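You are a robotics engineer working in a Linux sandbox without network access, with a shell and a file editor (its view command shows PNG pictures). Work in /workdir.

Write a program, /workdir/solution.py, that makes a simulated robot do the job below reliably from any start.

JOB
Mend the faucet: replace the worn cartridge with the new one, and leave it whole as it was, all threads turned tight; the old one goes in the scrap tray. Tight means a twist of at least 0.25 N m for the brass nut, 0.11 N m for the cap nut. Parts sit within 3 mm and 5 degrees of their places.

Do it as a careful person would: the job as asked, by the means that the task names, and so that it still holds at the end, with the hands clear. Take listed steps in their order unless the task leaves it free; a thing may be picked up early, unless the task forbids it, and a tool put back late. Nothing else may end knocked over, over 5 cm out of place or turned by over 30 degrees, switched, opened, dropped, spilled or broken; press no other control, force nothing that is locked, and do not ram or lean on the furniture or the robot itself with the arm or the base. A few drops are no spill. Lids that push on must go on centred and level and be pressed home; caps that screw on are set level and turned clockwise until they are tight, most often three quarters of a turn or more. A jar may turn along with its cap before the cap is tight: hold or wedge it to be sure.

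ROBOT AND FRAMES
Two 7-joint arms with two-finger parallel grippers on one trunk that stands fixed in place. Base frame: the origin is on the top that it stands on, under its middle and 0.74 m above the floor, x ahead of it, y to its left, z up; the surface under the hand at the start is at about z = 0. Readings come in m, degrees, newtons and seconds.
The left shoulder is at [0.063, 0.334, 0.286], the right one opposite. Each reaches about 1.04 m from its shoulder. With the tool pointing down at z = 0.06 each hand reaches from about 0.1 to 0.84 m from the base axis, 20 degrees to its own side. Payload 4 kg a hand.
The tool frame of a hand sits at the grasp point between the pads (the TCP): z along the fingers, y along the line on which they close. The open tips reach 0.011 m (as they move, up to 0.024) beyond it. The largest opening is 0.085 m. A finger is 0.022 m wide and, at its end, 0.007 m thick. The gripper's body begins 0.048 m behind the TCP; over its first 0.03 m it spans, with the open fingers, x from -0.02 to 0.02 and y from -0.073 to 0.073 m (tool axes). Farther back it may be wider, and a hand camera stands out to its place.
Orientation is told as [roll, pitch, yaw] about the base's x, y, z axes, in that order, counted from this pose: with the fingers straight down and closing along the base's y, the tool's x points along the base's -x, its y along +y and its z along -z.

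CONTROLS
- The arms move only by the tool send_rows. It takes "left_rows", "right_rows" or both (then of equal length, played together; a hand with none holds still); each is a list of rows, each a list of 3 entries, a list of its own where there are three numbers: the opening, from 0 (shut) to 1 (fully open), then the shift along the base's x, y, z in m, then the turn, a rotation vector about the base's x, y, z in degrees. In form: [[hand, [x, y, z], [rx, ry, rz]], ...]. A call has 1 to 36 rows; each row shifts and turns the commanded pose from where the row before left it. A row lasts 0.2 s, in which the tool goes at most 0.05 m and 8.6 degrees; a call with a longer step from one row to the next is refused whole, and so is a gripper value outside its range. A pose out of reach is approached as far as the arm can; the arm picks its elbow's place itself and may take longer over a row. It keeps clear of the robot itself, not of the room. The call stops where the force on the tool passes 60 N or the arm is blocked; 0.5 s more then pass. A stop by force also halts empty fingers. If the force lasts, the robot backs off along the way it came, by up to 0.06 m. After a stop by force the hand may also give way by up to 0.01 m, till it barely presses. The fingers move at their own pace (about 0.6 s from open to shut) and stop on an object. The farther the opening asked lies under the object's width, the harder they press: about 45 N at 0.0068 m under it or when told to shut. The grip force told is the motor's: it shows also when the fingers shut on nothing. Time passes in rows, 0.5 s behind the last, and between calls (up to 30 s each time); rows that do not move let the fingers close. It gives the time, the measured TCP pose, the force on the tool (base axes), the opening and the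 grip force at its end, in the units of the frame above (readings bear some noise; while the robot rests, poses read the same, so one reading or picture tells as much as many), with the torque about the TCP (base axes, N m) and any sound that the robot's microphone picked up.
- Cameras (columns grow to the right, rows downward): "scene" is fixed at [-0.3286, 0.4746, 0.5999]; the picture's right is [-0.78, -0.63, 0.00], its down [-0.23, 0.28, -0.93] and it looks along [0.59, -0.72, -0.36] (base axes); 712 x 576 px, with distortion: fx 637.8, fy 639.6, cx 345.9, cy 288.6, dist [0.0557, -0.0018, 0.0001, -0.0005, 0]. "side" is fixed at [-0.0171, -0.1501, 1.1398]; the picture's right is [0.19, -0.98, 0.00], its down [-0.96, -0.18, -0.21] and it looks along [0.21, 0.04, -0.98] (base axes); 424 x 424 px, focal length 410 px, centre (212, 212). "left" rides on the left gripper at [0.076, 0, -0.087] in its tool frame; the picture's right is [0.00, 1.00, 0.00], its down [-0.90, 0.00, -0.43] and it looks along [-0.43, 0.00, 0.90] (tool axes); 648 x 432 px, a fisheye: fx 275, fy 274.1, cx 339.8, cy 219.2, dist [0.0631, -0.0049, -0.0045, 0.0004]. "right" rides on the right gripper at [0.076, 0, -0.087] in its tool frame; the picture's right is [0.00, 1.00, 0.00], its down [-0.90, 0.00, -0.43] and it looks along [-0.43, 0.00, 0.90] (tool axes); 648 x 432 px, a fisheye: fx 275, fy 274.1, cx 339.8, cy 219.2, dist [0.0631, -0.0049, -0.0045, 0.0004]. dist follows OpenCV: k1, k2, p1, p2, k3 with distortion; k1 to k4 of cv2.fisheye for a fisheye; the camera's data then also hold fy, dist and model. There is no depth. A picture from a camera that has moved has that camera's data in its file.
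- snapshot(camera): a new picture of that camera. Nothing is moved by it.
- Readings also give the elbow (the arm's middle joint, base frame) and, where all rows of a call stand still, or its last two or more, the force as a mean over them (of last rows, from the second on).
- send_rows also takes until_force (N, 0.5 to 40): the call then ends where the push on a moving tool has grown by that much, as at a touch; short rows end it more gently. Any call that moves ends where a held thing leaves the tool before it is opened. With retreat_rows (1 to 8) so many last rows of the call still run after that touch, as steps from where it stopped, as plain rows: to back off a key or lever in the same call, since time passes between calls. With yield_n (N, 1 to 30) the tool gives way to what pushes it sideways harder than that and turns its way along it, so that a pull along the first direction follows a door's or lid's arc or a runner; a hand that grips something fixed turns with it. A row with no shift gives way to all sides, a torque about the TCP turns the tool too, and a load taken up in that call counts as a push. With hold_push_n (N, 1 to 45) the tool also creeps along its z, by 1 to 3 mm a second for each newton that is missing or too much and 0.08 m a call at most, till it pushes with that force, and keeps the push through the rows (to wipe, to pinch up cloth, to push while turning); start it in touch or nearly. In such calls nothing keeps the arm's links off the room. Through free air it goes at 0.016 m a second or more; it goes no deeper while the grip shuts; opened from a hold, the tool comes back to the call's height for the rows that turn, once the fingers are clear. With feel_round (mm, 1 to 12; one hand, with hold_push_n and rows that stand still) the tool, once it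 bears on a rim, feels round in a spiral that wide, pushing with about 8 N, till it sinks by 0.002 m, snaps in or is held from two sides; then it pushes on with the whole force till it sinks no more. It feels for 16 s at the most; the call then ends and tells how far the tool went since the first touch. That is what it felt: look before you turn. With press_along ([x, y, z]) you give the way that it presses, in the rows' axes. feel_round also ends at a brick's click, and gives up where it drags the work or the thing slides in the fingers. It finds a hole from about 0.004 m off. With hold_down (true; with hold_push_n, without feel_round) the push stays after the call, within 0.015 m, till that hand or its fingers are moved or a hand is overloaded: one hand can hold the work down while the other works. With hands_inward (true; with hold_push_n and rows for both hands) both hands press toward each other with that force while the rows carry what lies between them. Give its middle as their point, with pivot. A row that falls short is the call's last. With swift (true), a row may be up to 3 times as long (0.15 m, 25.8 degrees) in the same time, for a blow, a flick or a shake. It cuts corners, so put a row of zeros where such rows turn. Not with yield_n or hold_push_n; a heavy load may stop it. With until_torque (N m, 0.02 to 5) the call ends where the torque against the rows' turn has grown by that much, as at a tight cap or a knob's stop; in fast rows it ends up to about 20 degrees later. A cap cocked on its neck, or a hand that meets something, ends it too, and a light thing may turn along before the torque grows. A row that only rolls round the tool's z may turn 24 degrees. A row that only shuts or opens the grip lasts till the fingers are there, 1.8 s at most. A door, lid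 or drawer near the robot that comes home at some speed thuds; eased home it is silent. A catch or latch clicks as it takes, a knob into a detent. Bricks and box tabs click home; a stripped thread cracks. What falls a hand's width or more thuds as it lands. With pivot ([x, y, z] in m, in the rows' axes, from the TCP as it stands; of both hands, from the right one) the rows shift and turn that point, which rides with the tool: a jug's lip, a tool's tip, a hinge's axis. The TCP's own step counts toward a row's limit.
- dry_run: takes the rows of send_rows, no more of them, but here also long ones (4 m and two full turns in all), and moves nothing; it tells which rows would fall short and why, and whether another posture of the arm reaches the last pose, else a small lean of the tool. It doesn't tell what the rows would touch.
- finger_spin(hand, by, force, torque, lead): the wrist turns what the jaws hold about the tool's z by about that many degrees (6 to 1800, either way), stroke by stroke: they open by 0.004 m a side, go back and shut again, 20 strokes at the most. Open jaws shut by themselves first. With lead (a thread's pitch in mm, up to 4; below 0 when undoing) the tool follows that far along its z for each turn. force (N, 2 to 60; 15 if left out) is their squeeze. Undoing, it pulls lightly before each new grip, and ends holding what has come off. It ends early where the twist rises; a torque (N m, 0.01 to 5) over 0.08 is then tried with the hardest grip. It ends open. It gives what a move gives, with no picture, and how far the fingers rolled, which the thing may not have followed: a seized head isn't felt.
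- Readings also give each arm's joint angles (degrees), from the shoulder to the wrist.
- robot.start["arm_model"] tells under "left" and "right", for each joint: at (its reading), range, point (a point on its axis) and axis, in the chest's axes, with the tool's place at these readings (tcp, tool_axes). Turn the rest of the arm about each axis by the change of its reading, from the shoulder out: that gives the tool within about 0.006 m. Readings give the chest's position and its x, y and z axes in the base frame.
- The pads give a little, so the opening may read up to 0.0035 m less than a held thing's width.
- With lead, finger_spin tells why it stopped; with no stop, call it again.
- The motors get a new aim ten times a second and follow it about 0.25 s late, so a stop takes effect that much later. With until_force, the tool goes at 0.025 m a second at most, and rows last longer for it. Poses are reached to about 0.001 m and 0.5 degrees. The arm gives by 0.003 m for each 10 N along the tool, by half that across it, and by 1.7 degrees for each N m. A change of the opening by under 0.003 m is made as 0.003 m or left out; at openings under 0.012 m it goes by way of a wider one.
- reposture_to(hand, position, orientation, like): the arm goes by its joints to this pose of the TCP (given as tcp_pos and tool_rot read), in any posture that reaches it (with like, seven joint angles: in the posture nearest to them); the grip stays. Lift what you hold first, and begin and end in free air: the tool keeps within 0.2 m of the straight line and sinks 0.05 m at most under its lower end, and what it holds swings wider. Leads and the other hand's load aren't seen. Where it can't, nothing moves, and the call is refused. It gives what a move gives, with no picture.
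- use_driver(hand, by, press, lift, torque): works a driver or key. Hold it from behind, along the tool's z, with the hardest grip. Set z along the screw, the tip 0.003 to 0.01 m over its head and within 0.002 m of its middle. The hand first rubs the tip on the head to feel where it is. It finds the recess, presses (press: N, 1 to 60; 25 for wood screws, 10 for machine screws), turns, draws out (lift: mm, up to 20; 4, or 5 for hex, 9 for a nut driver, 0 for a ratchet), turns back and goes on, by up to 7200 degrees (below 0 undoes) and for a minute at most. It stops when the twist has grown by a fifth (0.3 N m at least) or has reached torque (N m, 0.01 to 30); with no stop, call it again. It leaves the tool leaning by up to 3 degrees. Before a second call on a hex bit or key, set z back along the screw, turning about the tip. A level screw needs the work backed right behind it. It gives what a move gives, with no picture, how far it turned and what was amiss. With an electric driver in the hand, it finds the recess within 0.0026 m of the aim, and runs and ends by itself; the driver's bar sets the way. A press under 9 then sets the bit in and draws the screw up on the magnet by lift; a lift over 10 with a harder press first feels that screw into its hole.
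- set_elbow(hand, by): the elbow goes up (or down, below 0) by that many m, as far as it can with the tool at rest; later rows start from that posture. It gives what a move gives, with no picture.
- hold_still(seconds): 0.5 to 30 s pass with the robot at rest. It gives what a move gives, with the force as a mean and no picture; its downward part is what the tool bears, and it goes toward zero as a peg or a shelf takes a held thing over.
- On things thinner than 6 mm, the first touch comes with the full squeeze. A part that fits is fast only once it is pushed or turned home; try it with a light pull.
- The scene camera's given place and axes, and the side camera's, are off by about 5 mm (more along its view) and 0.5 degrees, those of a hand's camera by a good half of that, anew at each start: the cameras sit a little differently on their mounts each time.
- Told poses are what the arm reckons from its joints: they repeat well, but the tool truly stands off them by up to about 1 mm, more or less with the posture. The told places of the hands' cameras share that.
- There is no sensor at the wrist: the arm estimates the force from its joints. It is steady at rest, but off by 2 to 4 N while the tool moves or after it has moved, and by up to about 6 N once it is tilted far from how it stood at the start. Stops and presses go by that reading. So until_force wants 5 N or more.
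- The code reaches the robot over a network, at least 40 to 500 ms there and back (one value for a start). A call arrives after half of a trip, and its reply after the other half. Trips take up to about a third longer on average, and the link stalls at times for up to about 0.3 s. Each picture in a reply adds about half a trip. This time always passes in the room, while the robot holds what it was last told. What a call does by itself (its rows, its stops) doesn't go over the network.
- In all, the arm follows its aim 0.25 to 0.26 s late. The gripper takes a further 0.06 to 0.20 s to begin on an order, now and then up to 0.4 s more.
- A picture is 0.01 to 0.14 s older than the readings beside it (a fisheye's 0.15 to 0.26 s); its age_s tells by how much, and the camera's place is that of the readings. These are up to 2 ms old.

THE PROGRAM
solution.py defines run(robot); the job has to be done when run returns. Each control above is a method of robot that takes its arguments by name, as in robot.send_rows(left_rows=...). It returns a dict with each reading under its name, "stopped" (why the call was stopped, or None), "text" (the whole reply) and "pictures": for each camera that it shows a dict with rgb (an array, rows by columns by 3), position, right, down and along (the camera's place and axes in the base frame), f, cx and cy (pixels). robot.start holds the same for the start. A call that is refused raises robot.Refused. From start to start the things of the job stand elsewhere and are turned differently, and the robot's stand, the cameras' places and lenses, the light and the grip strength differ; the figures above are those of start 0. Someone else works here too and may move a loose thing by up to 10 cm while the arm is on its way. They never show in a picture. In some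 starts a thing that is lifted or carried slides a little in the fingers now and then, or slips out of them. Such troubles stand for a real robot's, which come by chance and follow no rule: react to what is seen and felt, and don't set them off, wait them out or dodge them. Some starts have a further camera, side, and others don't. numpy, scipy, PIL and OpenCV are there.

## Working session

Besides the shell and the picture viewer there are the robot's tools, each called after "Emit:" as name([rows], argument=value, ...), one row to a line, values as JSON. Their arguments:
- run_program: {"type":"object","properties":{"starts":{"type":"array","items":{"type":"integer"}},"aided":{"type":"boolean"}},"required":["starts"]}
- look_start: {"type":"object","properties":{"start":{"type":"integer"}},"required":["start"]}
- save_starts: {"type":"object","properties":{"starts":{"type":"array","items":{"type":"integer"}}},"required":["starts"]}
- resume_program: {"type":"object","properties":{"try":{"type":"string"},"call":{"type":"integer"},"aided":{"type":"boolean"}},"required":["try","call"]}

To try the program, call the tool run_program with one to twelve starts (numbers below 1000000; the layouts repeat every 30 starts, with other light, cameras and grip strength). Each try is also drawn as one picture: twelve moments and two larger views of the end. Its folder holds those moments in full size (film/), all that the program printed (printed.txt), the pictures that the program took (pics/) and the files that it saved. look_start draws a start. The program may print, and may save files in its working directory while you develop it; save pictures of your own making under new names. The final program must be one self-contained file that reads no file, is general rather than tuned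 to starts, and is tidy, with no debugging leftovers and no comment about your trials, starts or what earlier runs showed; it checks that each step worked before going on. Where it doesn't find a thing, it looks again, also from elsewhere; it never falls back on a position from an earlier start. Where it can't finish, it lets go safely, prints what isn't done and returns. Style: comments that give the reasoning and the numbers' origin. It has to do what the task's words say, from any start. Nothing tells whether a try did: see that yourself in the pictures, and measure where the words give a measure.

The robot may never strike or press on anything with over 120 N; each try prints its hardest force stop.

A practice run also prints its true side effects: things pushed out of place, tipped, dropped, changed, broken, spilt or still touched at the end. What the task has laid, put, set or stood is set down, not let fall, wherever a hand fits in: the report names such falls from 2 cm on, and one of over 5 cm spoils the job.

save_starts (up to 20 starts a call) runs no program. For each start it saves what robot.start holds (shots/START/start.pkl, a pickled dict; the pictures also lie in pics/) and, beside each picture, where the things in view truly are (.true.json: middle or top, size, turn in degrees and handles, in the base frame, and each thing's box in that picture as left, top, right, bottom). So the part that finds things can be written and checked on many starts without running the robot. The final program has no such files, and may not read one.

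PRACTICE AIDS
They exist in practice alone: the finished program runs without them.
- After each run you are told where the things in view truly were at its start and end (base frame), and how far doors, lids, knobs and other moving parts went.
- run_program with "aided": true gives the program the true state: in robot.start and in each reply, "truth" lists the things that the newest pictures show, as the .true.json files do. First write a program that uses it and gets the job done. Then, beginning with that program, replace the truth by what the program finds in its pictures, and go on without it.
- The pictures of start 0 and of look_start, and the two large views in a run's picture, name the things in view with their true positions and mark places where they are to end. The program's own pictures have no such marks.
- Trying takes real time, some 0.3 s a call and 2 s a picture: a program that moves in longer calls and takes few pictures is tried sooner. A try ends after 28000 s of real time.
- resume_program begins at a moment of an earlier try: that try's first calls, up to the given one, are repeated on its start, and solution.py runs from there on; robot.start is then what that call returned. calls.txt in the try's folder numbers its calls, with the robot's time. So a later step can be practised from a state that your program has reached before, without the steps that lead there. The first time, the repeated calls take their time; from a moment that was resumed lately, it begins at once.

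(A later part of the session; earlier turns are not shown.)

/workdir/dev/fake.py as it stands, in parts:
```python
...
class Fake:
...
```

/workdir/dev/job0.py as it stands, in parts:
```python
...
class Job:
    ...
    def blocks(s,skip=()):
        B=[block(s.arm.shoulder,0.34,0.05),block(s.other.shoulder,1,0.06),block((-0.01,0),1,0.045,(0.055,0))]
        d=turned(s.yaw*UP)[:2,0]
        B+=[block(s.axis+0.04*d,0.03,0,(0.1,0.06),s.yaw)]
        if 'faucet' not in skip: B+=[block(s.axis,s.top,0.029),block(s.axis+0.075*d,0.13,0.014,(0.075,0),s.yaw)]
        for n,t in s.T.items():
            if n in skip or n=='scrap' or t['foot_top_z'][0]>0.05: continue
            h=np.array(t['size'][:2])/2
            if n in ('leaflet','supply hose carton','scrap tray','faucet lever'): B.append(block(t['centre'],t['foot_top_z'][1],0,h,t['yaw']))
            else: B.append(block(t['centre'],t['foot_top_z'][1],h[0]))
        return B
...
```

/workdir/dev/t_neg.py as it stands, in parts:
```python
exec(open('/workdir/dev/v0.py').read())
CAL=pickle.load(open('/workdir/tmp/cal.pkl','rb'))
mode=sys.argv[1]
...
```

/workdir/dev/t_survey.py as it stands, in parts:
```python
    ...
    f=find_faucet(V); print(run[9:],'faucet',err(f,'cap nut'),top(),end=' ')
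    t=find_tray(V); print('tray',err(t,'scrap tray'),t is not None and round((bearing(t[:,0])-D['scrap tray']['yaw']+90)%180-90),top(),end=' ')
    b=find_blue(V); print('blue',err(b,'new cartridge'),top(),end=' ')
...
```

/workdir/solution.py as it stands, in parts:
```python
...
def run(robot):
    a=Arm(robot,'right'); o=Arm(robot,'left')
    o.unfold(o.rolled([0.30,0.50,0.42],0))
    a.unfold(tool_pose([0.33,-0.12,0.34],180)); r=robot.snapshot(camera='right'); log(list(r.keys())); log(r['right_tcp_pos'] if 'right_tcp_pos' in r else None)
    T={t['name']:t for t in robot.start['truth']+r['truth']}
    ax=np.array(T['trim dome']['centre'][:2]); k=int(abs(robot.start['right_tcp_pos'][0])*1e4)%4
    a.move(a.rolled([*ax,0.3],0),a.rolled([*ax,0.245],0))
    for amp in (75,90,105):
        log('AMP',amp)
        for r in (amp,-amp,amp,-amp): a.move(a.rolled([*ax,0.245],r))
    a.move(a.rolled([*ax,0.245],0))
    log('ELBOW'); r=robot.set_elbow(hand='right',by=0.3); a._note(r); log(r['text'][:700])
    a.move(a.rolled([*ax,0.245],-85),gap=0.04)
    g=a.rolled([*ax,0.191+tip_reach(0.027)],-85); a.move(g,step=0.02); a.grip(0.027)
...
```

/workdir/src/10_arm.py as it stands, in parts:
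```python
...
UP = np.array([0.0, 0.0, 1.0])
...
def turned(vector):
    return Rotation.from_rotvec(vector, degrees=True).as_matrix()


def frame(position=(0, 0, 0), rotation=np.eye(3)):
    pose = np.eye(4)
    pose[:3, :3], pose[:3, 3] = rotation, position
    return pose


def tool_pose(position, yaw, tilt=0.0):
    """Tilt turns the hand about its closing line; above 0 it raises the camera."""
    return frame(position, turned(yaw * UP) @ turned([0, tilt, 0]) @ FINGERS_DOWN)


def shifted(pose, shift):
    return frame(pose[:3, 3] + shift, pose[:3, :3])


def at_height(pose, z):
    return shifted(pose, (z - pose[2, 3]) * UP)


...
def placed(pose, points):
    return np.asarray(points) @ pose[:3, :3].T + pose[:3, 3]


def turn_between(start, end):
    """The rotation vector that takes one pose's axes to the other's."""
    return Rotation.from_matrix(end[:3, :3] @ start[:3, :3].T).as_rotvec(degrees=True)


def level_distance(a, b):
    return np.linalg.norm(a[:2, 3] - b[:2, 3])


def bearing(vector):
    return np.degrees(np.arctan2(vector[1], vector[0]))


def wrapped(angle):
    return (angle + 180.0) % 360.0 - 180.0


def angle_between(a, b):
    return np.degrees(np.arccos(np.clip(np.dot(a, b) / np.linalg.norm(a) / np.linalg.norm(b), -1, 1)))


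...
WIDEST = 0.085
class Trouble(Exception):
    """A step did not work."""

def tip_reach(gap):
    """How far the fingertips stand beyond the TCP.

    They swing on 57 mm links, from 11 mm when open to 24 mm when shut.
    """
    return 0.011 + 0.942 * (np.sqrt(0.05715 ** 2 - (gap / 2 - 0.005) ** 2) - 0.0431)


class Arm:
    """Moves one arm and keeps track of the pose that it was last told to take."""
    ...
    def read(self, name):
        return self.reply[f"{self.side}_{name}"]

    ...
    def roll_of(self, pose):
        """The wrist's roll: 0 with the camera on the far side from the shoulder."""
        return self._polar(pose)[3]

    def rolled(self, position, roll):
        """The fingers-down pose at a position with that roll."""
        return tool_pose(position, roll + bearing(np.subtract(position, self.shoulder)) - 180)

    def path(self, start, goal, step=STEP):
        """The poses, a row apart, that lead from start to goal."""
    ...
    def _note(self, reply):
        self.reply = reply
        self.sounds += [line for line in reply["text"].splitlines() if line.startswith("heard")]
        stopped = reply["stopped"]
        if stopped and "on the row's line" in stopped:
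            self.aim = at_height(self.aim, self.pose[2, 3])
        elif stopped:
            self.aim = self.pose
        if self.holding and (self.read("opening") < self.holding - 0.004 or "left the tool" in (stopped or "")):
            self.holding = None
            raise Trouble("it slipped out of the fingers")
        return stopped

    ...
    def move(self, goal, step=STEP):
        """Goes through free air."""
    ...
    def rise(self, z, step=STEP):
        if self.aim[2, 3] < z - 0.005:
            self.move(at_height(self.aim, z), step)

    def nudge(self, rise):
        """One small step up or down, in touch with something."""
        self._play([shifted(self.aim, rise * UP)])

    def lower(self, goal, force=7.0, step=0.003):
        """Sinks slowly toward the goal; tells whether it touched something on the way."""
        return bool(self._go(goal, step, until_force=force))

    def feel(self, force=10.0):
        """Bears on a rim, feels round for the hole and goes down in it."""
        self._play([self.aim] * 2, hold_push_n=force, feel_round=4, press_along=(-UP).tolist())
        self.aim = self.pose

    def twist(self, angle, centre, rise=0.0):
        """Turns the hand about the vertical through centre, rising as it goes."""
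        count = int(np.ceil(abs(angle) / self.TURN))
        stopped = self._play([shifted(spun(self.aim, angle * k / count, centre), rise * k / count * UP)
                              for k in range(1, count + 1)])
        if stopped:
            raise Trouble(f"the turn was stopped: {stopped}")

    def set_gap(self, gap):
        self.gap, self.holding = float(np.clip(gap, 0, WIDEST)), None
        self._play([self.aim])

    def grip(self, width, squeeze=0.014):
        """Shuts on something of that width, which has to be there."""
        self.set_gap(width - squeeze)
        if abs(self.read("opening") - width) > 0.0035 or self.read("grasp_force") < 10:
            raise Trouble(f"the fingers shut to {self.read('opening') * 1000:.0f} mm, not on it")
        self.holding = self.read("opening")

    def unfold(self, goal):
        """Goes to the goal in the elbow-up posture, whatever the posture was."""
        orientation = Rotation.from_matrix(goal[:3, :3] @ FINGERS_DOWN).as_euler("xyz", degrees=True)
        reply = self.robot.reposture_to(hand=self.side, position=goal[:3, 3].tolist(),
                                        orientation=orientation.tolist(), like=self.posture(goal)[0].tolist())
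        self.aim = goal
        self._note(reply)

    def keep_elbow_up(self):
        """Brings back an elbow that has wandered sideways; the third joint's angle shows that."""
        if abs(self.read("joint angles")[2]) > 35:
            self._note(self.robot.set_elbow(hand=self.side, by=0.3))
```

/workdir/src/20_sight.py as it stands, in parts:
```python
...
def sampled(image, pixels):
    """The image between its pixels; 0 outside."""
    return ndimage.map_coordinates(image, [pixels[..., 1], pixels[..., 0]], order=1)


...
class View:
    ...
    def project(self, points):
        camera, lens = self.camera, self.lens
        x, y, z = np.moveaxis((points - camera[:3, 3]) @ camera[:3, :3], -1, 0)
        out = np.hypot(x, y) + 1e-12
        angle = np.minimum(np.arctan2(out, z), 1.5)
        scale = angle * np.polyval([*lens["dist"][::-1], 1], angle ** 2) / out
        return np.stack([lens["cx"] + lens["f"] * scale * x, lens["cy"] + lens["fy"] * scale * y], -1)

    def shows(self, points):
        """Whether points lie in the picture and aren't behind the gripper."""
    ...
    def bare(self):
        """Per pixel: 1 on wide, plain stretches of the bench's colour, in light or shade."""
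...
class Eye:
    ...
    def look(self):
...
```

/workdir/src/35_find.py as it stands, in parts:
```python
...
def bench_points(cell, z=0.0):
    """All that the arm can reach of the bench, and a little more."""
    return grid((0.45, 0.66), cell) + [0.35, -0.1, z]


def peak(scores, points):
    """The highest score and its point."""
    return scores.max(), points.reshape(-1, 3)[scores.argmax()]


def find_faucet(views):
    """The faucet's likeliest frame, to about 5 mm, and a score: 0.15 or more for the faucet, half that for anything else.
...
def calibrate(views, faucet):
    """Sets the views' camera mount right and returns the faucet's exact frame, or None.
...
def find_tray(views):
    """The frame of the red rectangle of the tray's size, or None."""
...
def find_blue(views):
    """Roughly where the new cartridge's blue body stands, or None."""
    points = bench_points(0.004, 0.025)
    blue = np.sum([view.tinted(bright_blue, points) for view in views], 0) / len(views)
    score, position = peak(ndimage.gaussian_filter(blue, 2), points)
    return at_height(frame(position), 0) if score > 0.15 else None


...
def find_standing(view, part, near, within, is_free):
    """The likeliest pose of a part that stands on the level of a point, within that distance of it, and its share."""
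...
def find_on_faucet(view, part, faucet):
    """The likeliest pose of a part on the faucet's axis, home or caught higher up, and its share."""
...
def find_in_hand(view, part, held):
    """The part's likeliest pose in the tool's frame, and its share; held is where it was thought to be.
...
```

```bash
cd /workdir; cat > src/40_bench.py <<'EOF'


# ---------------------------------------------------------------------------
# Room on the bench
# ---------------------------------------------------------------------------

def hand_balls(gap):
    """(x, y, z, radius) of balls that stand for the gripper, its camera and the wrist, in the tool's frame."""
    tip = tip_reach(gap)
    half = [(0, gap / 2 + 0.002, tip - 0.009, 0.011), (0, gap / 2 + 0.01, tip - 0.035, 0.017),
            (0, gap / 5 + 0.036, -0.045, 0.022), (0.055, 0.03, -0.155, 0.022)]
    middle = [(0, 0, -0.085, 0.042), (0, 0, -0.13, 0.046), (0, 0, -0.19, 0.05), (0, 0, -0.25, 0.05),
              (0.083, 0, -0.102, 0.026), (0.055, 0, -0.11, 0.02), (-0.035, 0, -0.115, 0.025)]
    return np.vstack([half, np.multiply(half, [1, -1, 1, 1]), middle])


def carried(pose, balls):
    balls = np.asarray(balls, float)
    return np.c_[placed(pose, balls[:, :3]), balls[:, 3]]


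def block(pose, top, radius=0.0, half=(0.0, 0.0)):
    """Something that stands on the bench: a rectangle round a level pose, with a rounded margin, up to top."""
    return (*pose[:2, 3], *pose[:2, 0], *half, radius, top)


def distances(blocks, points):
    """From each of the blocks to each of the points."""
    x, y, cos, sin, half_x, half_y, radius, top = np.reshape(blocks, (-1, 8)).T[:, :, None]
    x, y = points[:, 0] - x, points[:, 1] - y
    beside = np.hypot(np.maximum(np.abs(x * cos + y * sin) - half_x, 0),
                      np.maximum(np.abs(y * cos - x * sin) - half_y, 0))
    return np.hypot(np.maximum(beside - radius, 0), np.maximum(points[:, 2] - top, 0))


# The pole between the arms and its foot.
MAST = block(frame([-0.01, 0, 0]), 2.0, 0.045, (0.055, 0))


class Bench:
    """Where the job's things are, and where there is room between them.

    Whatever was never seen to be bare bench and is none of the job's things is
    taken to be as tall as the tallest thing there, the leaflet.
    """

    CELL, TALL, MARGIN = 0.005, 0.27, 0.025

    def __init__(self, faucet, robot_blocks):
        self.faucet, self.tray = faucet, None
        self.places = {part: self.home(part) for part in (CAP, LEVER, DOME, NUT, WORN)}
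        self.robot_blocks = robot_blocks
        self.cells = bench_points(self.CELL)
        self.shown, self.bare = np.zeros((2, *self.cells.shape[:2]))
        self.known = np.zeros(self.cells.shape[:2], bool)
        self.to_strange = np.zeros(self.cells.shape[:2])

    def home(self, part):
        return shifted(self.faucet, part.seat * UP)

    def on_faucet(self, pose):
        return level_distance(pose, self.faucet) < 0.01

    def on_slab(self, points):
        return (np.abs(placed(np.linalg.inv(self.faucet), points)[..., :2] - [0.04, 0]) < (0.11, 0.07)).all(-1)

    def in_tray(self, points, margin=0.0):
        return (np.abs(placed(np.linalg.inv(self.tray), points)[..., :2]) < np.subtract(TRAY_HALF, margin)).all(-1)

    def blocks(self, without=None, at_faucet=False):
        """The known things but for one part; the faucet itself is left out for work on it."""
        blocks = [MAST, *self.robot_blocks]
        if not at_faucet:
            blocks += [block(self.faucet @ frame([0.04, 0, 0]), SLAB_TOP, half=(0.11, 0.07)),
                       block(self.faucet, 0.142, 0.029),
                       block(self.faucet @ frame([0.075, 0, 0]), 0.13, 0.014, (0.075, 0))]  # the spout
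        if self.tray is not None:
            x, y = TRAY_HALF
            for side in (-1, 1):
                blocks += [block(self.tray @ frame([side * x, 0, 0]), TRAY_RIM, half=(0, y)),
                           block(self.tray @ frame([0, side * y, 0]), TRAY_RIM, half=(x, 0))]
        for part, place in self.places.items():
            if part is not without and not (at_faucet and self.on_faucet(place)):
                blocks += [block(frame(ball[:3]), ball[2] + ball[3], ball[3]) for ball in carried(place, part.balls)]
        return blocks

    def note(self, *views):
        """Takes in what the views show of the bare bench."""
        for view in views:
            shown = view.shows(self.cells)
            self.shown += shown
            self.bare += shown & (sampled(view.bare, view.project(self.cells)) > 0.5)
        cells = self.cells.reshape(-1, 3)
        known = distances(self.blocks(), cells).min(0) < self.MARGIN  # with their shadows
        if self.tray is not None:
            known |= self.in_tray(cells)
        self.known |= known.reshape(self.known.shape)
        strange = (self.bare < np.maximum(2, 0.2 * self.shown)) & ~self.known
        strange = ndimage.binary_opening(strange, np.ones((4, 4)))  # specks under 2 cm are stains and shadows
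        self.to_strange = ndimage.distance_transform_edt(~strange) * self.CELL

    def from_strange(self, points):
        """How far the points are from anything strange."""
        beside = sampled(self.to_strange, (points - self.cells[0, 0])[:, :2] / self.CELL)
        return np.hypot(beside, np.maximum(points[:, 2] - self.TALL, 0))

    def crowding(self, blocks, hand, load=np.empty((0, 4))):
        """A cost that grows as balls come within the margin of things; 1 or more where the hand meets a known one."""
        balls = np.vstack([hand, load])
        gaps = np.vstack([distances(blocks, balls), self.from_strange(balls)]) - balls[:, 3]
        cost = (np.maximum(self.MARGIN - gaps.min(1), 0) ** 2).sum() / self.MARGIN
        return cost + (gaps[:-1, :len(hand)].min() < -0.004)  # the balls are a little fatter than the hand

    def free_spot(self, part, shoulder):
        """A place for a part, near the faucet and far from all else.

        It lies 0.33 to 0.55 m from the shoulder, where the hand can still come
        straight down on a part that has been moved by 0.1 m.
        """
        points = self.cells[::2, ::2].reshape(-1, 3)
        points = points[(np.abs(np.hypot(*(points - shoulder)[:, :2].T) - 0.44) < 0.11) & (points[:, 0] > 0.18)]
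        blocks, strange = np.array(self.blocks(part)), self.from_strange(points)
        apart = distances(blocks, points)
        from_any = np.minimum(apart.min(0), strange) * ~self.in_tray(points)
        from_tall = np.minimum(apart[blocks[:, -1] > 0.045].min(0), strange)
        way = np.linalg.norm(points - self.faucet[:3, 3], axis=1)
        return frame(peak(np.minimum(from_tall, 0.14) + 1.5 * np.minimum(from_any, 0.08) - 0.15 * way, points)[1])
EOF
cat > src/50_job.py <<'EOF'


# ---------------------------------------------------------------------------
# The job
# ---------------------------------------------------------------------------

TRAVEL = 0.245  # at this height of the TCP, fingers and load pass over the faucet, ...
OVERHEAD = 0.36  # ... at this one over the leaflet too
LOOKOUT = 0.33  # empty fingers pass over everything
STROKE = 286.0  # the wrist's roll, with 30 degrees to spare at each end


def all_round(pose):
    return [pose @ frame(rotation=turned(yaw * UP)) for yaw in range(0, 360, 15)]


def alike(part, pose):
    """The poses of a part that look the same: all but the lever are round."""
    return [pose] if part is LEVER else all_round(pose)


class Job:
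    def __init__(self, robot):
        self.robot = robot
        self.arm, self.idle_arm = Arm(robot, "right"), Arm(robot, "left")
        self.eye = Eye(self.arm)
        self.bench = None
        self.part = self.held = None  # what was last gripped, and its pose in the tool's frame
        self.fast = {CAP, LEVER, DOME, NUT, WORN}  # what sits in the faucet as it should

    # ----- Getting about -----

    def cost(self, pose, blocks, gap, load=np.empty((0, 4))):
        """How awkward a pose of the tool is; 1 or more if the arm can't take it."""
        posture = self.arm.posture(pose)
        hand = carried(pose, hand_balls(gap))
        if posture is None or distances(MAST, np.linspace(*posture[1], 6)).min() < 0.055:  # the forearm's radius
            return 1.0
        if (hand[:, 2] - hand[:, 3]).min() < -0.003:
            return 1.0
        return self.bench.crowding(blocks, hand, carried(pose, load))

    def easiest(self, part, places, held):
        """The least cost, and the tool's pose for it, of having the part in hand at one of the places."""
        arm, inverse = self.arm, np.linalg.inv(held)
        blocks = self.bench.blocks(part, self.bench.on_faucet(places[0]))
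        load, roll_now = carried(held, part.balls), arm.roll_of(arm.aim)
        best = (1.0, None)
        for pose in (place @ inverse for place in places):
            roll = arm.roll_of(pose)
            if (-90 if part.pitch else -150) <= roll <= 150:  # a nut needs room for its first turn
                cost = 0.0003 * angle_between(pose[:3, 2], -UP) + 0.00001 * abs(roll - roll_now)
                if cost < best[0]:
                    cost += self.cost(pose, blocks, part.width + 0.022, load)
                if cost < best[0] and self.cost(at_height(pose, TRAVEL), blocks, part.width + 0.022) < 1:
                    best = (cost, pose)
        return best

    def travel(self, goal):
        """Rises, crosses the bench and stops above the goal, at the height for travel."""
        arm = self.arm
        arm.rise(TRAVEL, step=0.03)
        arm.keep_elbow_up()
        part = self.part if arm.holding else None
        blocks = self.bench.blocks(part, at_faucet=True)
        load = carried(self.held, part.balls) if part else np.empty((0, 4))

        def in_front(pose):  # of the arms' columns and the mast
            return shifted(pose, [max(0.26 - pose[0, 3], 0), 0, 0])

        def cost(route):
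            rows = [pose for a, b in zip([arm.aim] + route, route) for pose in arm.path(a, b)]
            return 0.001 * len(route) + sum(self.cost(pose, blocks, arm.gap, load) + 0.0002 for pose in rows)

        end = at_height(goal, max(goal[2, 3], TRAVEL))
        routes = [[end], [in_front(arm.aim), in_front(end), end]]
        routes += [[at_height(pose, OVERHEAD) for pose in [arm.aim] + route] + [end] for route in routes]
        for pose in min(routes, key=cost):
            if not np.allclose(pose, arm.aim, atol=0.002):
                arm.move(pose)

    # ----- Looking -----

    def lookouts(self):
        """Rounds of poses from which the camera sees the whole bench, each round from another side."""
        sides = (-0.45, -0.15, 0.12) if self.arm.aim[1, 3] < -0.15 else (0.12, -0.15, -0.45)
        return [[tool_pose([0.33, y, LOOKOUT], 180) for y in sides],
                [self.arm.rolled([0.3, y - 0.05, LOOKOUT], 90) for y in sides[::-1]],
                [self.arm.rolled([0.42, y - 0.05, LOOKOUT], -90) for y in sides]]

    def look_from(self, pose):
        self.arm.move(pose)
        return self.eye.look()

    def make_ready(self):
        """Puts the left hand out of the way and the right elbow up."""
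        for arm, position in ((self.idle_arm, [0.3, 0.44, 0.45]), (self.arm, [0.33, self.arm.aim[1, 3], 0.4])):
            arm.nudge(np.clip(0.4 - arm.aim[2, 3], 0, Arm.STEP))  # a change of posture can dip by 0.05 m
            goal = arm.rolled(position, 0)
            try:
                arm.unfold(goal)
            except self.robot.Refused:
                arm.move(goal)

    def survey(self):
        """Finds faucet, tray and new cartridge, and calibrates the camera on the faucet."""
        arm, views, faucet = self.arm, [], None
        self.make_ready()
        for poses in self.lookouts():
            arm.rise(LOOKOUT)
            views += [self.look_from(pose) for pose in poses]
            if faucet is None:
                faucet = self.measure_faucet(views)
            tray, blue = find_tray(views), find_blue(views)
            if not any(found is None for found in (faucet, tray, blue)):
                break
        else:
            raise Trouble("the faucet, the tray or the new cartridge was not found")
        self.bench = Bench(faucet, [block(frame(arm.shoulder), 0.6, 0.05),
                                    block(frame(self.idle_arm.shoulder), 2.0, 0.06),
                                    block(self.idle_arm.aim, 2.0, 0.08)])
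        self.bench.tray, self.bench.places[NEW] = tray, blue
        self.bench.note(*views)

    def measure_faucet(self, views):
        """The faucet's exact frame, or None; the views that this takes are added to the list."""
        guess, _ = find_faucet(views)
        views.append(self.look_from(self.arm.rolled(at_height(guess, LOOKOUT)[:3, 3], 60)))
        faucet, score = find_faucet(views)
        if score < 0.08 or level_distance(faucet, guess) > 0.03:
            return None
        for z, roll in ((0.235, 135), (0.235, 45), (0.235, -45), (0.235, -135), (LOOKOUT, -120)):
            views.append(self.look_from(self.arm.rolled(at_height(faucet, z)[:3, 3], roll)))
        return calibrate(views[-6:], faucet)

    def sight(self, view, part, near, within, refuted=()):
        """Where the view shows a loose part within that distance of a pose, or None."""
        bench = self.bench
        others = [place for other, place in bench.places.items() if other is not part]
        taken = [block(pose, 1.0) for pose in (bench.faucet, *others, *refuted)]
        found = []
        for level in (0.0, SLAB_TOP):
            def is_free(points):
                return ((bench.from_strange(points) > 0) & (distances(taken, points).min(0) > 0.02)
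                        & (bench.on_slab(points) == (level > 0)))

            found.append(find_standing(view, part, at_height(near, level)[:3, 3], within, is_free))
        pose, share = max(found, key=lambda entry: entry[1])
        # In shares of its edges a part scores 0.45 to 0.9, less from afar; the look from close by decides.
        return pose if share > (0.45 if within < 0.05 else 0.35) else None

    def seen_on_faucet(self, part):
        """Where on the faucet a part is, or None."""
        self.travel(self.grasp_at(part, self.bench.home(part)))
        pose, share = find_on_faucet(self.eye.look(), part, self.bench.faucet)
        return pose if share > 0.55 else None  # the rings of what lies under it score up to 0.5

    def search(self, part):
        """Looks for a part that is not where it was, first nearby and then all over the bench."""
        arm, bench, refuted = self.arm, self.bench, []
        last = bench.places[part]
        arm.set_gap(WIDEST)
        if level_distance(last, bench.faucet) < 0.05:
            place = self.seen_on_faucet(part)
            if place is not None:
                return place
        nearby = [self.lookout_over(last, roll) for roll in (0, 90)]
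        for lookout in nearby + sum(self.lookouts(), []):
            self.travel(lookout)
            place = self.sight(self.eye.look(), part, lookout, 0.3, refuted)
            if place is not None:
                self.travel(self.lookout_over(place, arm.roll_of(arm.aim), TRAVEL))
                confirmed = self.sight(self.eye.look(), part, place, 0.03)
                if confirmed is not None:
                    return confirmed
                refuted.append(place)
        if level_distance(last, bench.faucet) < 0.05:  # chrome on chrome is hard to see; the grip will tell
            return shifted(bench.home(part), part.rest * UP)
        raise Trouble("it is nowhere to be seen")

    def lookout_over(self, place, roll, z=LOOKOUT):
        """A pose above a place, or as near to that as the upright hand can go."""
        offset = (place[:3, 3] - self.arm.shoulder) * [1, 1, 0]
        x, y, _ = self.arm.shoulder + offset * np.clip(np.linalg.norm(offset), 0.24, 0.58) / np.linalg.norm(offset)
        return self.arm.rolled([max(x, 0.18), y, z], roll)

    # ----- Taking hold -----

    def grasp_at(self, part, place, roll=0.0):
        """The upright pose for a part on the faucet; the camera stands over the lever's handle."""
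        if part is LEVER:
            return place @ part.grasp(180)
        return self.arm.rolled(placed(place, part.grasp(0)[:3, 3]), roll)

    def plan(self, part, places, targets):
        """The tool's pose, and the part's in its frame, for the easiest way from one of the places to a target.

        If no one grasp serves at both ends, it is the easiest at the places.
        """
        best = (2.0, None, None)
        for tilt in sorted(range(-32, 33, 8), key=abs):
            for yaw in (180, 0) if part is LEVER else (0,):
                held = np.linalg.inv(part.grasp(yaw, tilt))
                cost, grasp = self.easiest(part, places, held)
                if grasp is not None and cost < best[0]:
                    cost += self.easiest(part, targets, held)[0] + 0.002 * (part is LEVER and yaw == 0)
                    best = min(best, (cost, grasp, held), key=lambda entry: entry[0])
        if best[1] is None:
            raise Trouble("the hand can't get at it")
        return best[1:]

    def close_on(self, part, grasp, held):
        """Comes down round the part from just above it and grips it."""
        self.arm.set_gap(part.width + 0.02)
        if self.arm.lower(grasp, force=10, step=0.005) and self.arm.pose[2, 3] > grasp[2, 3] + 0.002:
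            raise Trouble("the fingers came down on something")
        self.arm.grip(part.width)
        self.part, self.held = part, held

    def hover(self, part, place, grasp):
        """The grasp's pose, raised till the fingertips clear the part."""
        top = max(z + radius for _, _, z, radius in carried(place, part.balls))
        return at_height(grasp, top + 0.01 + tip_reach(0))

    def take(self, part, targets):
        """Takes a part from wherever it is, in a grasp that suits the targets."""
        arm, bench = self.arm, self.bench
        for _ in range(5):
            place = bench.places[part]
            if bench.on_faucet(place):
                return self.take_off(part, targets)
            grasp, held = self.plan(part, alike(part, place), targets)
            arm.gap = min(part.width + 0.02, WIDEST)
            self.travel(grasp)
            view = self.eye.look()
            seen = self.sight(view, part, place, 0.12)
            bench.places[part] = self.search(part) if seen is None else seen
            if seen is None or level_distance(seen, place) > 0.02:
                continue
            bench.note(view)
            grasp, held = self.plan(part, alike(part, seen), targets)
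            self.travel(grasp)
            arm.move(self.hover(part, seen, grasp), step=0.03)
            near = self.sight(self.eye.look(), part, seen, 0.02)
            if near is None or level_distance(near, seen) > 0.008:
                continue  # it was moved meanwhile
            bench.places[part] = near
            grasp = near @ np.linalg.inv(seen) @ grasp
            arm.move(self.hover(part, near, grasp))
            return self.close_on(part, grasp, held)
        raise Trouble("it does not stay where it was seen")

    def take_off(self, part, targets):
        """Unscrews or pulls a part off the faucet."""
        arm, place = self.arm, self.bench.places[part]
        if part in (WORN, NEW):
            grasp, held = self.plan(part, all_round(place), targets)
        else:
            grasp = self.grasp_at(part, place, -STROKE / 2 if part.pitch else 0.0)
            held = np.linalg.inv(grasp) @ place
        arm.gap = part.width + 0.02
        self.travel(grasp)
        self.close_on(part, grasp, held)
        if part.pitch:
            self.unscrew(part)
        self.fast.discard(part)
        arm.move(shifted(arm.aim, 0.02 * UP), step=0.004)  # a push fit lets go at up to 40 N, 13 mm of the arm's give

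    # ----- Threads -----

    def regrip(self, part, undone, roll, squeeze=0.014):
        """Lets go of a nut that is so many degrees from its seat, rolls the wrist and takes hold again."""
        place = shifted(self.bench.home(part), part.pitch * np.clip(undone, 0, THREAD) / 360 * UP)
        grasp = self.grasp_at(part, place, roll)
        self.arm.set_gap(part.width + 0.012)
        self.arm.move(grasp)
        self.arm.keep_elbow_up()
        self.arm.grip(part.width, squeeze)
        self.held = np.linalg.inv(grasp) @ place

    def comes_off(self):
        """Pulls lightly, with the 18 N of 6 mm of the arm's give; tells whether the part followed."""
        z = self.arm.pose[2, 3]
        for _ in range(2):
            self.arm.nudge(0.003)
            if self.arm.pose[2, 3] > z + 0.002:
                return True
        self.arm.nudge(-0.006)
        return False

    def unscrew(self, part):
        for stroke in range(1, 9):
            self.arm.twist(STROKE, self.bench.faucet[:3, 3], part.pitch * STROKE / 360)
            if (stroke * STROKE > THREAD or part not in self.fast) and self.comes_off():
                return
            self.regrip(part, stroke * STROKE, -STROKE / 2)
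        raise Trouble("it does not come off its thread")

    def screw_on(self, part):
        """Turns a nut that rests on its thread till it is tight.

        The arm's torque reading wanders by 0.1 N m, too much to stop on. So
        the last of the thread goes in small steps, and the readings beyond the
        seat are held against those before it. The pads slip at 0.3 to 1 N m,
        which is over the twist needed and spares the thread.
        """
        arm, axis = self.arm, self.bench.faucet[:3, 3]
        squeeze = 0.014 if arm.read("grasp_force") < 48 else 0.004  # some 40 N in either case
        arm.nudge(-0.001)
        done, twists = 45.0, []
        arm.twist(-done, axis, -part.pitch * done / 360)  # once it bites, the hand may let go and stand upright
        while done < THREAD + 450:
            self.regrip(part, THREAD - done, STROKE / 2, squeeze)
            left = STROKE
            while left > 10:
                angle = min(left, max(THREAD - 75 - done, 15))
                arm.twist(-angle, axis, -part.pitch * angle / 360 * (done < THREAD))
                done, left = done + angle, left - angle
                if done >= THREAD - 75:
                    twists.append(arm.read("torque")[2])
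                if done >= THREAD + 30 and np.mean(twists[-3:]) - np.mean(twists[:4]) > max(part.tight, 0.16):
                    return
        raise Trouble("it does not get tight")

    # ----- Setting down -----

    def carry(self, targets):
        """Takes the part in hand to above the easiest target; returns the tool's pose that sets it there."""
        part = self.part
        _, goal = self.easiest(part, targets, self.held)
        if goal is None:
            raise Trouble("it can't be set there as it is held")
        target = goal @ self.held
        self.travel(goal)
        held, share = find_in_hand(self.eye.look(), part, self.held)
        if share > 0.35:  # else the touch has to do
            self.held = held
        return target @ np.linalg.inv(self.held)

    def put_down(self, goal):
        """Sets the part in hand on the bench or in the tray, lets go and sees that it stands."""
        arm, part = self.arm, self.part
        arm.move(shifted(goal, 0.04 * UP), step=0.03)  # over anything flat that was put there meanwhile
        arm.lower(shifted(goal, -0.006 * UP), step=0.004)
        if arm.pose[2, 3] > goal[2, 3] + 0.01:
            self.bench.robot_blocks.append(block(frame((goal @ self.held)[:3, 3]), 0.04, 0.02))
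            raise Trouble("something is in its way")
        place = self.bench.places[part] = goal @ self.held
        arm.set_gap(part.width + 0.02)
        arm.move(self.hover(part, place, goal), step=0.02)
        seen = self.sight(self.eye.look(), part, place, 0.02)
        if seen is not None:
            self.bench.places[part] = seen

    def spots(self, part):
        return all_round(self.bench.free_spot(part, self.arm.shoulder))

    def tray_spots(self):
        offsets = [(0, 0), (0.03, 0.022), (0.03, -0.022), (-0.03, 0.022), (-0.03, -0.022)]
        return [pose for x, y in offsets for pose in all_round(self.bench.tray @ frame([x, y, TRAY_FLOOR]))]

    def set_on(self, part):
        """Lowers the part in hand on to the faucet till it rests where it is pressed or turned home."""
        arm, home = self.arm, self.bench.home(part)
        for _ in range(3):
            goal = self.carry(alike(part, home))
            resting = goal[2, 3] + part.rest
            # The stem's tip, or for a cartridge the body's rim, is the first thing that it can meet.
            arm.move(shifted(goal, ((0.142 if part is NEW else 0.2) + 0.006 - part.seat) * UP), step=0.02)
            arm.sounds.clear()
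            for _ in range(3):
                arm.lower(shifted(at_height(arm.aim, goal[2, 3]), -0.004 * UP), step=0.004)
                if arm.pose[2, 3] < resting + 0.002:
                    return
                arm.feel()
                if arm.pose[2, 3] < resting + 0.003:
                    return
        arm.rise(TRAVEL, step=0.01)
        raise Trouble("it does not go on")

    def lever_turn(self):
        """By how many degrees the lever on the faucet is turned from its place."""
        home = self.bench.home(LEVER)
        pose, share = find_on_faucet(self.eye.look(), LEVER, self.bench.faucet)
        if share < 0.35:
            raise Trouble("the lever is not to be seen on the faucet")
        return wrapped(bearing(pose[:, 0]) - bearing(home[:, 0]))

    def press_home(self, part):
        """Lets go of lever or dome and presses on its top with the fingertips till it snaps in."""
        arm, place = self.arm, shifted(self.bench.home(part), part.rest * UP)
        grasp = self.grasp_at(part, place, arm.roll_of(arm.aim))
        touch = at_height(grasp, place[2, 3] + part.height + tip_reach(part.press_gap))
        above = shifted(touch, 0.008 * UP)
        for _ in range(3):
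            arm.set_gap(part.width + 0.016)
            arm.rise(above[2, 3], step=0.02)
            arm.move(above)
            turn = self.lever_turn() if part is LEVER else 0.0
            if abs(turn) < 2:
                break
            self.close_on(part, grasp, np.linalg.inv(grasp) @ place)
            arm.twist(-turn, place[:3, 3])
        arm.set_gap(part.press_gap)
        arm.lower(shifted(touch, -0.004 * UP))
        for _ in range(9):  # 9 N a step; push fits take up to 45 N and the arm stops at 60
            if any("snap" in sound for sound in arm.sounds) or arm.push > 50:
                break
            arm.nudge(-0.003 if arm.push < 40 else -0.0015)
        arm.move(above, step=0.01)
        if not any("snap" in sound for sound in arm.sounds):
            raise Trouble("it did not snap in")
        if part is LEVER and abs(self.lever_turn()) > 3.5:
            raise Trouble("it points the wrong way")

    # ----- The steps -----

    def remove(self, part):
        if self.bench.on_faucet(self.bench.places[part]):
            self.take(part, self.spots(part))
            self.put_down(self.carry(self.spots(part)))

    def scrap(self, part):
        bench = self.bench
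        while not bench.in_tray(carried(bench.places[part], part.balls)[:, :3], 0.005).all():
            self.take(part, self.tray_spots())
            goal = self.carry(self.tray_spots())
            self.put_down(goal)

    def fit(self, part):
        arm, home = self.arm, self.bench.home(part)
        self.take(part, alike(part, home))
        self.set_on(part)
        self.bench.places[part] = home
        if part.pitch:
            self.screw_on(part)
        elif part.press_gap:
            self.press_home(part)
        arm.set_gap(part.width + 0.016)
        arm.rise(TRAVEL, step=0.03)
        self.fast.add(part)

    def let_go(self):
        """Empties the hand: a part in the air is set down on the bench, one on the faucet stays there."""
        arm = self.arm
        if arm.holding:
            place = self.bench.places[self.part] = arm.pose @ self.held
            if not (self.bench.on_faucet(place) and place[2, 3] < self.part.seat + self.part.rest + 0.004):
                self.put_down(self.carry(self.spots(self.part)))
        arm.set_gap(arm.read("opening") + 0.02)
        arm.rise(TRAVEL, step=0.02)

    def persist(self, step, part):
        """Does a step; after a mishap it finds the part again and starts the step anew."""
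        for tries_left in range(4, -1, -1):
            try:
                return step(part)
            except Trouble as trouble:
                print(f"{part.name}: {trouble}")
                if not tries_left:
                    raise
            try:
                if not self.arm.holding:
                    self.bench.places[part] = at_height(self.arm.pose, 0)
                    self.let_go()
                    self.bench.places[part] = self.search(part)
                else:
                    self.let_go()
            except Trouble as trouble:
                print(f"{part.name}: {trouble}")


def run(robot):
    job = Job(robot)
    steps = [("take off", job.remove, part) for part in (CAP, LEVER, DOME, NUT)]
    steps += [("scrap", job.scrap, WORN)]
    steps += [("fit", job.fit, part) for part in (NEW, NUT, DOME, LEVER, CAP)]
    try:
        job.survey()
        while steps:
            job.persist(*steps[0][1:])
            steps.pop(0)
        print("The faucet is mended.")
    except (Trouble, robot.Refused) as trouble:
        print(f"Gave up: {trouble}. Not done: " + ", ".join(f"{verb} the {part.name}" for verb, _, part in steps) + ".")
    try:
        job.let_go()
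        job.arm.rise(LOOKOUT)
    except (Trouble, robot.Refused) as trouble:
        print(f"The hand could not be cleared: {trouble}.")
EOF
```

```text
(no output)
```

```bash
cd /workdir; python - <<'EOF'
import re
def sub(f,pairs):
    s=open(f).read()
    for a,b in pairs:
        assert s.count(a)==1,(f,a,s.count(a)); s=s.replace(a,b)
    open(f,'w').write(s)
sub('src/10_arm.py',[('''def tip_reach(gap):''','''class Lost(Trouble):
    """A part is not where it should be."""


def tip_reach(gap):'''),
('raise Trouble("it slipped out','raise Lost("it slipped out'),
('raise Trouble(f"the fingers shut','raise Lost(f"the fingers shut')])
sub('src/40_bench.py',[('faucet, robot_blocks):','faucet, obstacles):'),('self.robot_blocks = robot_blocks','self.obstacles = obstacles'),('*self.robot_blocks]','*self.obstacles]'),
('''        self.to_strange = ndimage.distance_transform_edt(~strange) * self.CELL

    def from_strange(self, points):
        """How far the points are from anything strange."""
        beside = sampled(self.to_strange, (points - self.cells[0, 0])[:, :2] / self.CELL)
        return np.hypot(beside, np.maximum(points[:, 2] - self.TALL, 0))
''','''        self.to_strange = self.CELL * (ndimage.distance_transform_edt(~strange)
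                                       - ndimage.distance_transform_edt(strange))

    def from_strange(self, points):
        """How far the points are from anything strange; below 0 within it."""
        beside = sampled(self.to_strange, (points - self.cells[0, 0])[:, :2] / self.CELL)
        above = points[:, 2] - self.TALL
        return np.hypot(np.maximum(beside, 0), np.maximum(above, 0)) + np.minimum(np.maximum(beside, above), 0)
'''),
('''self.from_strange(balls)]) - balls''','''self.from_strange(balls).clip(0)]) - balls''')])
sub('src/50_job.py',[
('''        self.fast = {CAP, LEVER, DOME, NUT, WORN}  # what sits in the faucet as it should
''','''        self.undone = set()  # the nuts that have been off their threads
'''),
('(bench.from_strange(points) > 0)','(bench.from_strange(points) > -0.03)'),
('''        self.arm.set_gap(part.width + 0.02)
        if self.arm.lower(grasp''','''        if self.arm.lower(grasp'''),
('raise Trouble("the fingers came down','raise Lost("the fingers came down'),
('raise Trouble("the lever is not to be','raise Lost("the lever is not to be'),
('''        self.fast.discard(part)
''',''),('''        self.fast.add(part)
''',''),
('''part not in self.fast) and self.comes_off():
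''','''part in self.undone) and self.comes_off():
                self.undone.add(part)
'''),
('self.bench.robot_blocks.append','self.bench.obstacles.append'),
('''            # The stem's tip, or for a cartridge the body's rim, is the first thing that it can meet.
            arm.move(shifted(goal, ((0.142 if part is NEW else 0.2) + 0.006 - part.seat) * UP), step=0.02)''',
'''            arm.move(shifted(goal, (part.snag + 0.006 - part.seat) * UP), step=0.02)'''),
('''            self.take(part, self.tray_spots())
            goal = self.carry(self.tray_spots())
            self.put_down(goal)
''','''            self.take(part, self.tray_spots())
            goal = self.carry(self.tray_spots())
            while self.tray_has_moved():
                goal = self.carry(self.tray_spots())
            self.put_down(goal)
            self.arm.rise(TRAVEL)
            self.tray_has_moved()
'''),
('''    def set_on(self, part):''','''    def tray_has_moved(self):
        """Looks for the tray anew, from here or else from elsewhere."""
        views, before = [self.eye.look()], self.bench.tray
        for lookout in [None] + sum(self.lookouts(), []):
            if lookout is not None:
                self.travel(at_height(lookout, OVERHEAD))
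                views.append(self.eye.look())
            tray = find_tray(views)
            if tray is not None:
                self.bench.tray = tray
                return len(views) > 1 or level_distance(tray, before) > 0.012
        raise Trouble("the tray is nowhere to be seen")

    def set_on(self, part):'''),
('''        for tries_left in range(4, -1, -1):
            try:
                return step(part)
            except Trouble as trouble:
                print(f"{part.name}: {trouble}")
                if not tries_left:
                    raise
            try:
                if not self.arm.holding:
                    self.bench.places[part] = at_height(self.arm.pose, 0)
                    self.let_go()
                    self.bench.places[part] = self.search(part)
                else:
                    self.let_go()
            except Trouble as trouble:
                print(f"{part.name}: {trouble}")
''','''        mishap = lost_at = None
        for _ in range(6):
            try:
                if mishap:
                    self.let_go()
                if lost_at is not None:
                    self.bench.places[part], lost_at = self.search(part, lost_at), None
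                return step(part)
            except Trouble as trouble:
                print(f"{part.name}: {trouble}")
                mishap = trouble
                if isinstance(trouble, Lost):
                    lost_at = self.arm.pose
        raise mishap
'''),
('def search(self, part):','def search(self, part, last):'),
('''        last = bench.places[part]
''',''),
('self.search(part) if seen','self.search(part, place) if seen'),
('''is not where it was, first nearby and then all over the bench."""''','''is not where it should be, first near where it last was, then all over the bench."""'''),
])
EOF
cat > dev/tail.py <<'EOF'


# ======== debug tail ========
import pickle, time, traceback, builtins, os
LOG=open('log.txt','w'); SHOTS=[]; TRUTH={}; NOTES=[]; DEPTH=[0]; CUR=[None]
TN={CAP:'cap nut',LEVER:'faucet lever',DOME:'trim dome',NUT:'brass nut',WORN:'worn cartridge',NEW:'new cartridge'}
def log(*a): builtins.print(' '*DEPTH[0]+' '.join(map(str,a)),file=LOG,flush=True)
def print(*a): log('PRINT',*a); NOTES.append(' '.join(map(str,a))[:110])
def mm(v): return np.round(np.asarray(v)*1000,1).tolist()
def tr(r):
    for t in r.get('truth') or []: TRUTH[t['name']]=t
def tstr(part):
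    t=TRUTH.get(TN[part]); return '' if not t else 'TRUE %s yaw %s tilt %s z %s'%(t['centre'][:2],t['yaw'],t['tilt'],t['foot_top_z'])
def pstr(p): return None if p is None else '%s yaw %.1f tilt %.1f'%(mm(p[:3,3]),bearing(p[:,0]),angle_between(p[:3,2],UP))
_n=Arm._note
def _note(s,r):
    h=s.side; e=(np.array(r[h+'_tcp_pos'])-s.aim[:3,3]); tr(r)
    st=(r['stopped'] or '').replace('the force on the tool changed by as much as was asked','TOUCH').split('; the commanded')[0].replace('stopped in row ','r').replace(' (right hand)','')
    log('t',r['t'],mm(r[h+'_tcp_pos']),'e',mm(e),r[h+'_tool_rot'],'F',r[h+'_wrist_force'],'Tz',r[h+'_torque'][2],'op',r[h+'_opening'],'g',r[h+'_grasp_force'],'j',np.round(r[h+'_joint angles']).astype(int).tolist(),st,*[l for l in r['text'].splitlines() if 'heard' in l or 'short' in l])
    return _n(s,r)
Arm._note=_note
_snap=None
_look=Eye.look
def look(s):
    v=_look(s); p=v.lens
    SHOTS.append(dict(pic=dict(p,rgb=cv2.imencode('.png',p['rgb'])[1]),tool=v.tool,gap=v.gap,mount=v.mount,truth=list(TRUTH.values()),part=CUR[0] and CUR[0].name,t=s.arm.reply['t']))
    log('SHOT',len(SHOTS)-1); return v
Eye.look=look
def wrap(owner,name,after=None):
    f=owner[name] if isinstance(owner,dict) else getattr(owner,name)
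    def g(*a,**k):
        parts=[x for x in a if isinstance(x,Part)]
        if parts: CUR[0]=parts[0]
        if not after: log(name.upper(),*[p.name for p in parts])
        DEPTH[0]+=1; t0=time.time()
        try: r=f(*a,**k)
        finally: DEPTH[0]-=1
        if after: log(name,*after(r,*a),'(%.1fs)'%(time.time()-t0))
        return r
    if isinstance(owner,dict): owner[name]=g
    else: setattr(owner,name,g)
for n in 'survey search take take_off unscrew screw_on carry put_down set_on press_home remove scrap fit let_go close_on'.split(): wrap(Job,n)
wrap(Arm,'feel')
G=globals()
wrap(G,'find_faucet',lambda r,*a:(pstr(r[0]),'score %.2f'%r[1],tstr(CAP)))
wrap(G,'calibrate',lambda r,*a:(pstr(r),tstr(CAP)))
wrap(G,'find_tray',lambda r,*a:(pstr(r),[TRUTH.get('scrap tray',{}).get(k) for k in ('centre','yaw')]))
wrap(G,'find_blue',lambda r,*a:(pstr(r),tstr(NEW)))
wrap(G,'find_on_faucet',lambda r,v,p,*a:(p.name,pstr(r[0]),'share %.2f'%r[1],tstr(p)))
wrap(G,'find_in_hand',lambda r,v,p,h:(p.name,'d',mm(placed(r[0],p.pinch*UP)-placed(h,p.pinch*UP)),np.round(turn_between(h,r[0]),1).tolist(),'share %.2f'%r[1],pstr(v.tool@r[0]),tstr(p)))
wrap(G,'find_standing',lambda r,v,p,*a:(p.name,pstr(r[0]),'share %.2f'%r[1],tstr(p) if r[0] is not None else ''))
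wrap(Job,'plan',lambda r,s,p,*a:(p.name,'tilt %.0f roll %.0f'%(angle_between(r[0][:3,2],-UP),s.arm.roll_of(r[0]))))
JOBS=[]; _init=Job.__init__
def init(s,robot): _init(s,robot); JOBS.append(s)
Job.__init__=init
class Spy:
    def __init__(s,r): s._r=r
    def __getattr__(s,n): return getattr(s._r,n)
    def snapshot(s,**k):
        r=s._r.snapshot(**k); tr(r); return r
_run=run
def run(robot):
    t0=time.time(); tr(robot.start)
    try: _run(Spy(robot))
    except Exception as e: log(traceback.format_exc()); NOTES.append('CRASH '+repr(e))
    j=JOBS[0]; pickle.dump(SHOTS,open('shots.pkl','wb'))
    if j.bench: cv2.imwrite('map.png',np.clip(j.bench.to_strange*2000+60*(j.bench.to_strange>0),0,255).astype(np.uint8))
    for p in TN: log('END',p.name,tstr(p))
    builtins.print('t=%.0f wall=%.0f'%(j.arm.reply['t'],time.time()-t0),' | '.join(NOTES))
EOF
cat > dev/build.sh <<'EOF'
cd /workdir; cat src/*.py $1 > solution.py; python -m py_compile solution.py && wc -l solution.py
EOF
sh dev/build.sh dev/tail.py
cat > dev/t_fake.py <<'EOF'
# kinematic dry run with the finders replaced by the truth: checks planning on all layouts
import sys,os,time; sys.path.insert(0,'/workdir/dev'); os.chdir('/workdir/tmp')
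exec(open('/workdir/solution.py').read().split('# ======== debug tail')[0])
from fake import Fake
import pickle
def things(n):
    r=Fake(n); return r,{t['name']:t for t in r.start['truth']}
for n in map(int,sys.argv[1:]) if sys.argv[1:] else range(30):
    r,T=things(n); t0=time.time()
    if not all(k in T for k in ('scrap tray','new cartridge')) or not ('trim dome' in T or 'cap nut' in T): print(n,'missing',[k for k in ('scrap tray','new cartridge','trim dome') if k not in T]); continue
    P=lambda t,d=0: frame([*t['centre'][:2],0],turned((t['yaw']+d)*UP))
    j=Job(r); a=j.arm; j.make_ready()
    b=j.bench=Bench(P(T.get('trim dome') or T['cap nut'],180),[block(frame(a.shoulder),0.6,0.05),block(frame(j.idle_arm.shoulder),2.0,0.06),block(j.idle_arm.aim,2.0,0.08)])
    b.tray=P(T['scrap tray']); b.places[NEW]=P(T['new cartridge'])
    c=b.cells.reshape(-1,3); B=[block(P(T[k]),1,0,np.array(T[k]['size'][:2])/2) for k in ('leaflet','supply hose carton') if k in T]
    b.shown[:]=3; b.bare[:]=3*((distances(B,c).min(0)>0.01)&(c[:,0]>-0.05)&(c[:,0]<0.75)).reshape(b.bare.shape); b.note()
    out=[]
    def tv(g):
        k=r.calls; j.travel(g); return 'H' if HI.pop()>0.3 else ''
    mv=a.move
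    def move(p,step=0.045):
        rows=a.path(a.aim,p); bl=b.blocks(j.part if a.holding else None,True)
        worst=max(j.cost(q,bl,a.gap) for q in rows); out.append('^' if p[2,3]>0.35 and a.aim[2,3]>0.35 else ''); out.append('!' if worst>=1 else ''); a.aim=p
    a.move=move; a.aim=a.rolled([*b.faucet[:2,3],0.245],0)
    try:
        for part in (CAP,LEVER,DOME,NUT):
            g=j.grasp_at(part,b.home(part),143 if part.pitch else 0); j.travel(g); j.part=part; j.held=np.linalg.inv(g)@b.home(part); a.holding=1
            cst,g=j.easiest(part,j.spots(part),j.held); j.travel(g); b.places[part]=g@j.held; a.holding=None
            out.append(' %s(%.2f,%.2f)c%.0f'%(part.name[:3],*g[:2,3],cst*1e3))
        g,h=j.plan(WORN,all_round(b.home(WORN)),j.tray_spots()); j.travel(g); j.part,j.held,a.holding=WORN,h,1
        cst,g=j.easiest(WORN,j.tray_spots(),h); j.travel(g); a.holding=None; b.places[WORN]=g@h; out.append(' worn t%.0f c%.0f'%(angle_between(g[:3,2],-UP),cst*1e3))
        for part in (NEW,NUT,DOME,LEVER,CAP):
            g,h=j.plan(part,alike(part,b.places[part]),alike(part,b.home(part))); c1=j.easiest(part,alike(part,b.places[part]),h)[0]; j.travel(g); j.part,j.held,a.holding=part,h,1
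            cst,g=j.easiest(part,alike(part,b.home(part)),h); j.travel(g); a.holding=None; b.places[part]=b.home(part)
            out.append(' %s t%.0f c%.0f/%.0f'%(part.name[:3],angle_between(g[:3,2],-UP),c1*1e3,cst*1e3))
    except Exception as e: out.append(' FAIL '+repr(e))
    print(n,''.join(out),'%.0fs'%(time.time()-t0))
EOF
python dev/t_fake.py
```

```text
1521 solution.py
0  FAIL ValueError('operands could not be broadcast together with shapes (15,4) (3,) ') 0s
1 missing ['scrap tray']Traceback (most recent call last):
  File "/workdir/dev/t_fake.py", line 16, in <module>
    b.shown[:]=3; b.bare[:]=3*((distances(B,c).min(0)>0.01)&(c[:,0]>-0.05)&(c[:,0]<0.75)).reshape(b.bare.shape); b.note()
                                ~~~~~~~~~~~~~~~~~~^^^
    return umr_minimum(a, axis, None, out, keepdims, initial, where)
ValueError: zero-size array to reduction operation minimum which has no identity
```

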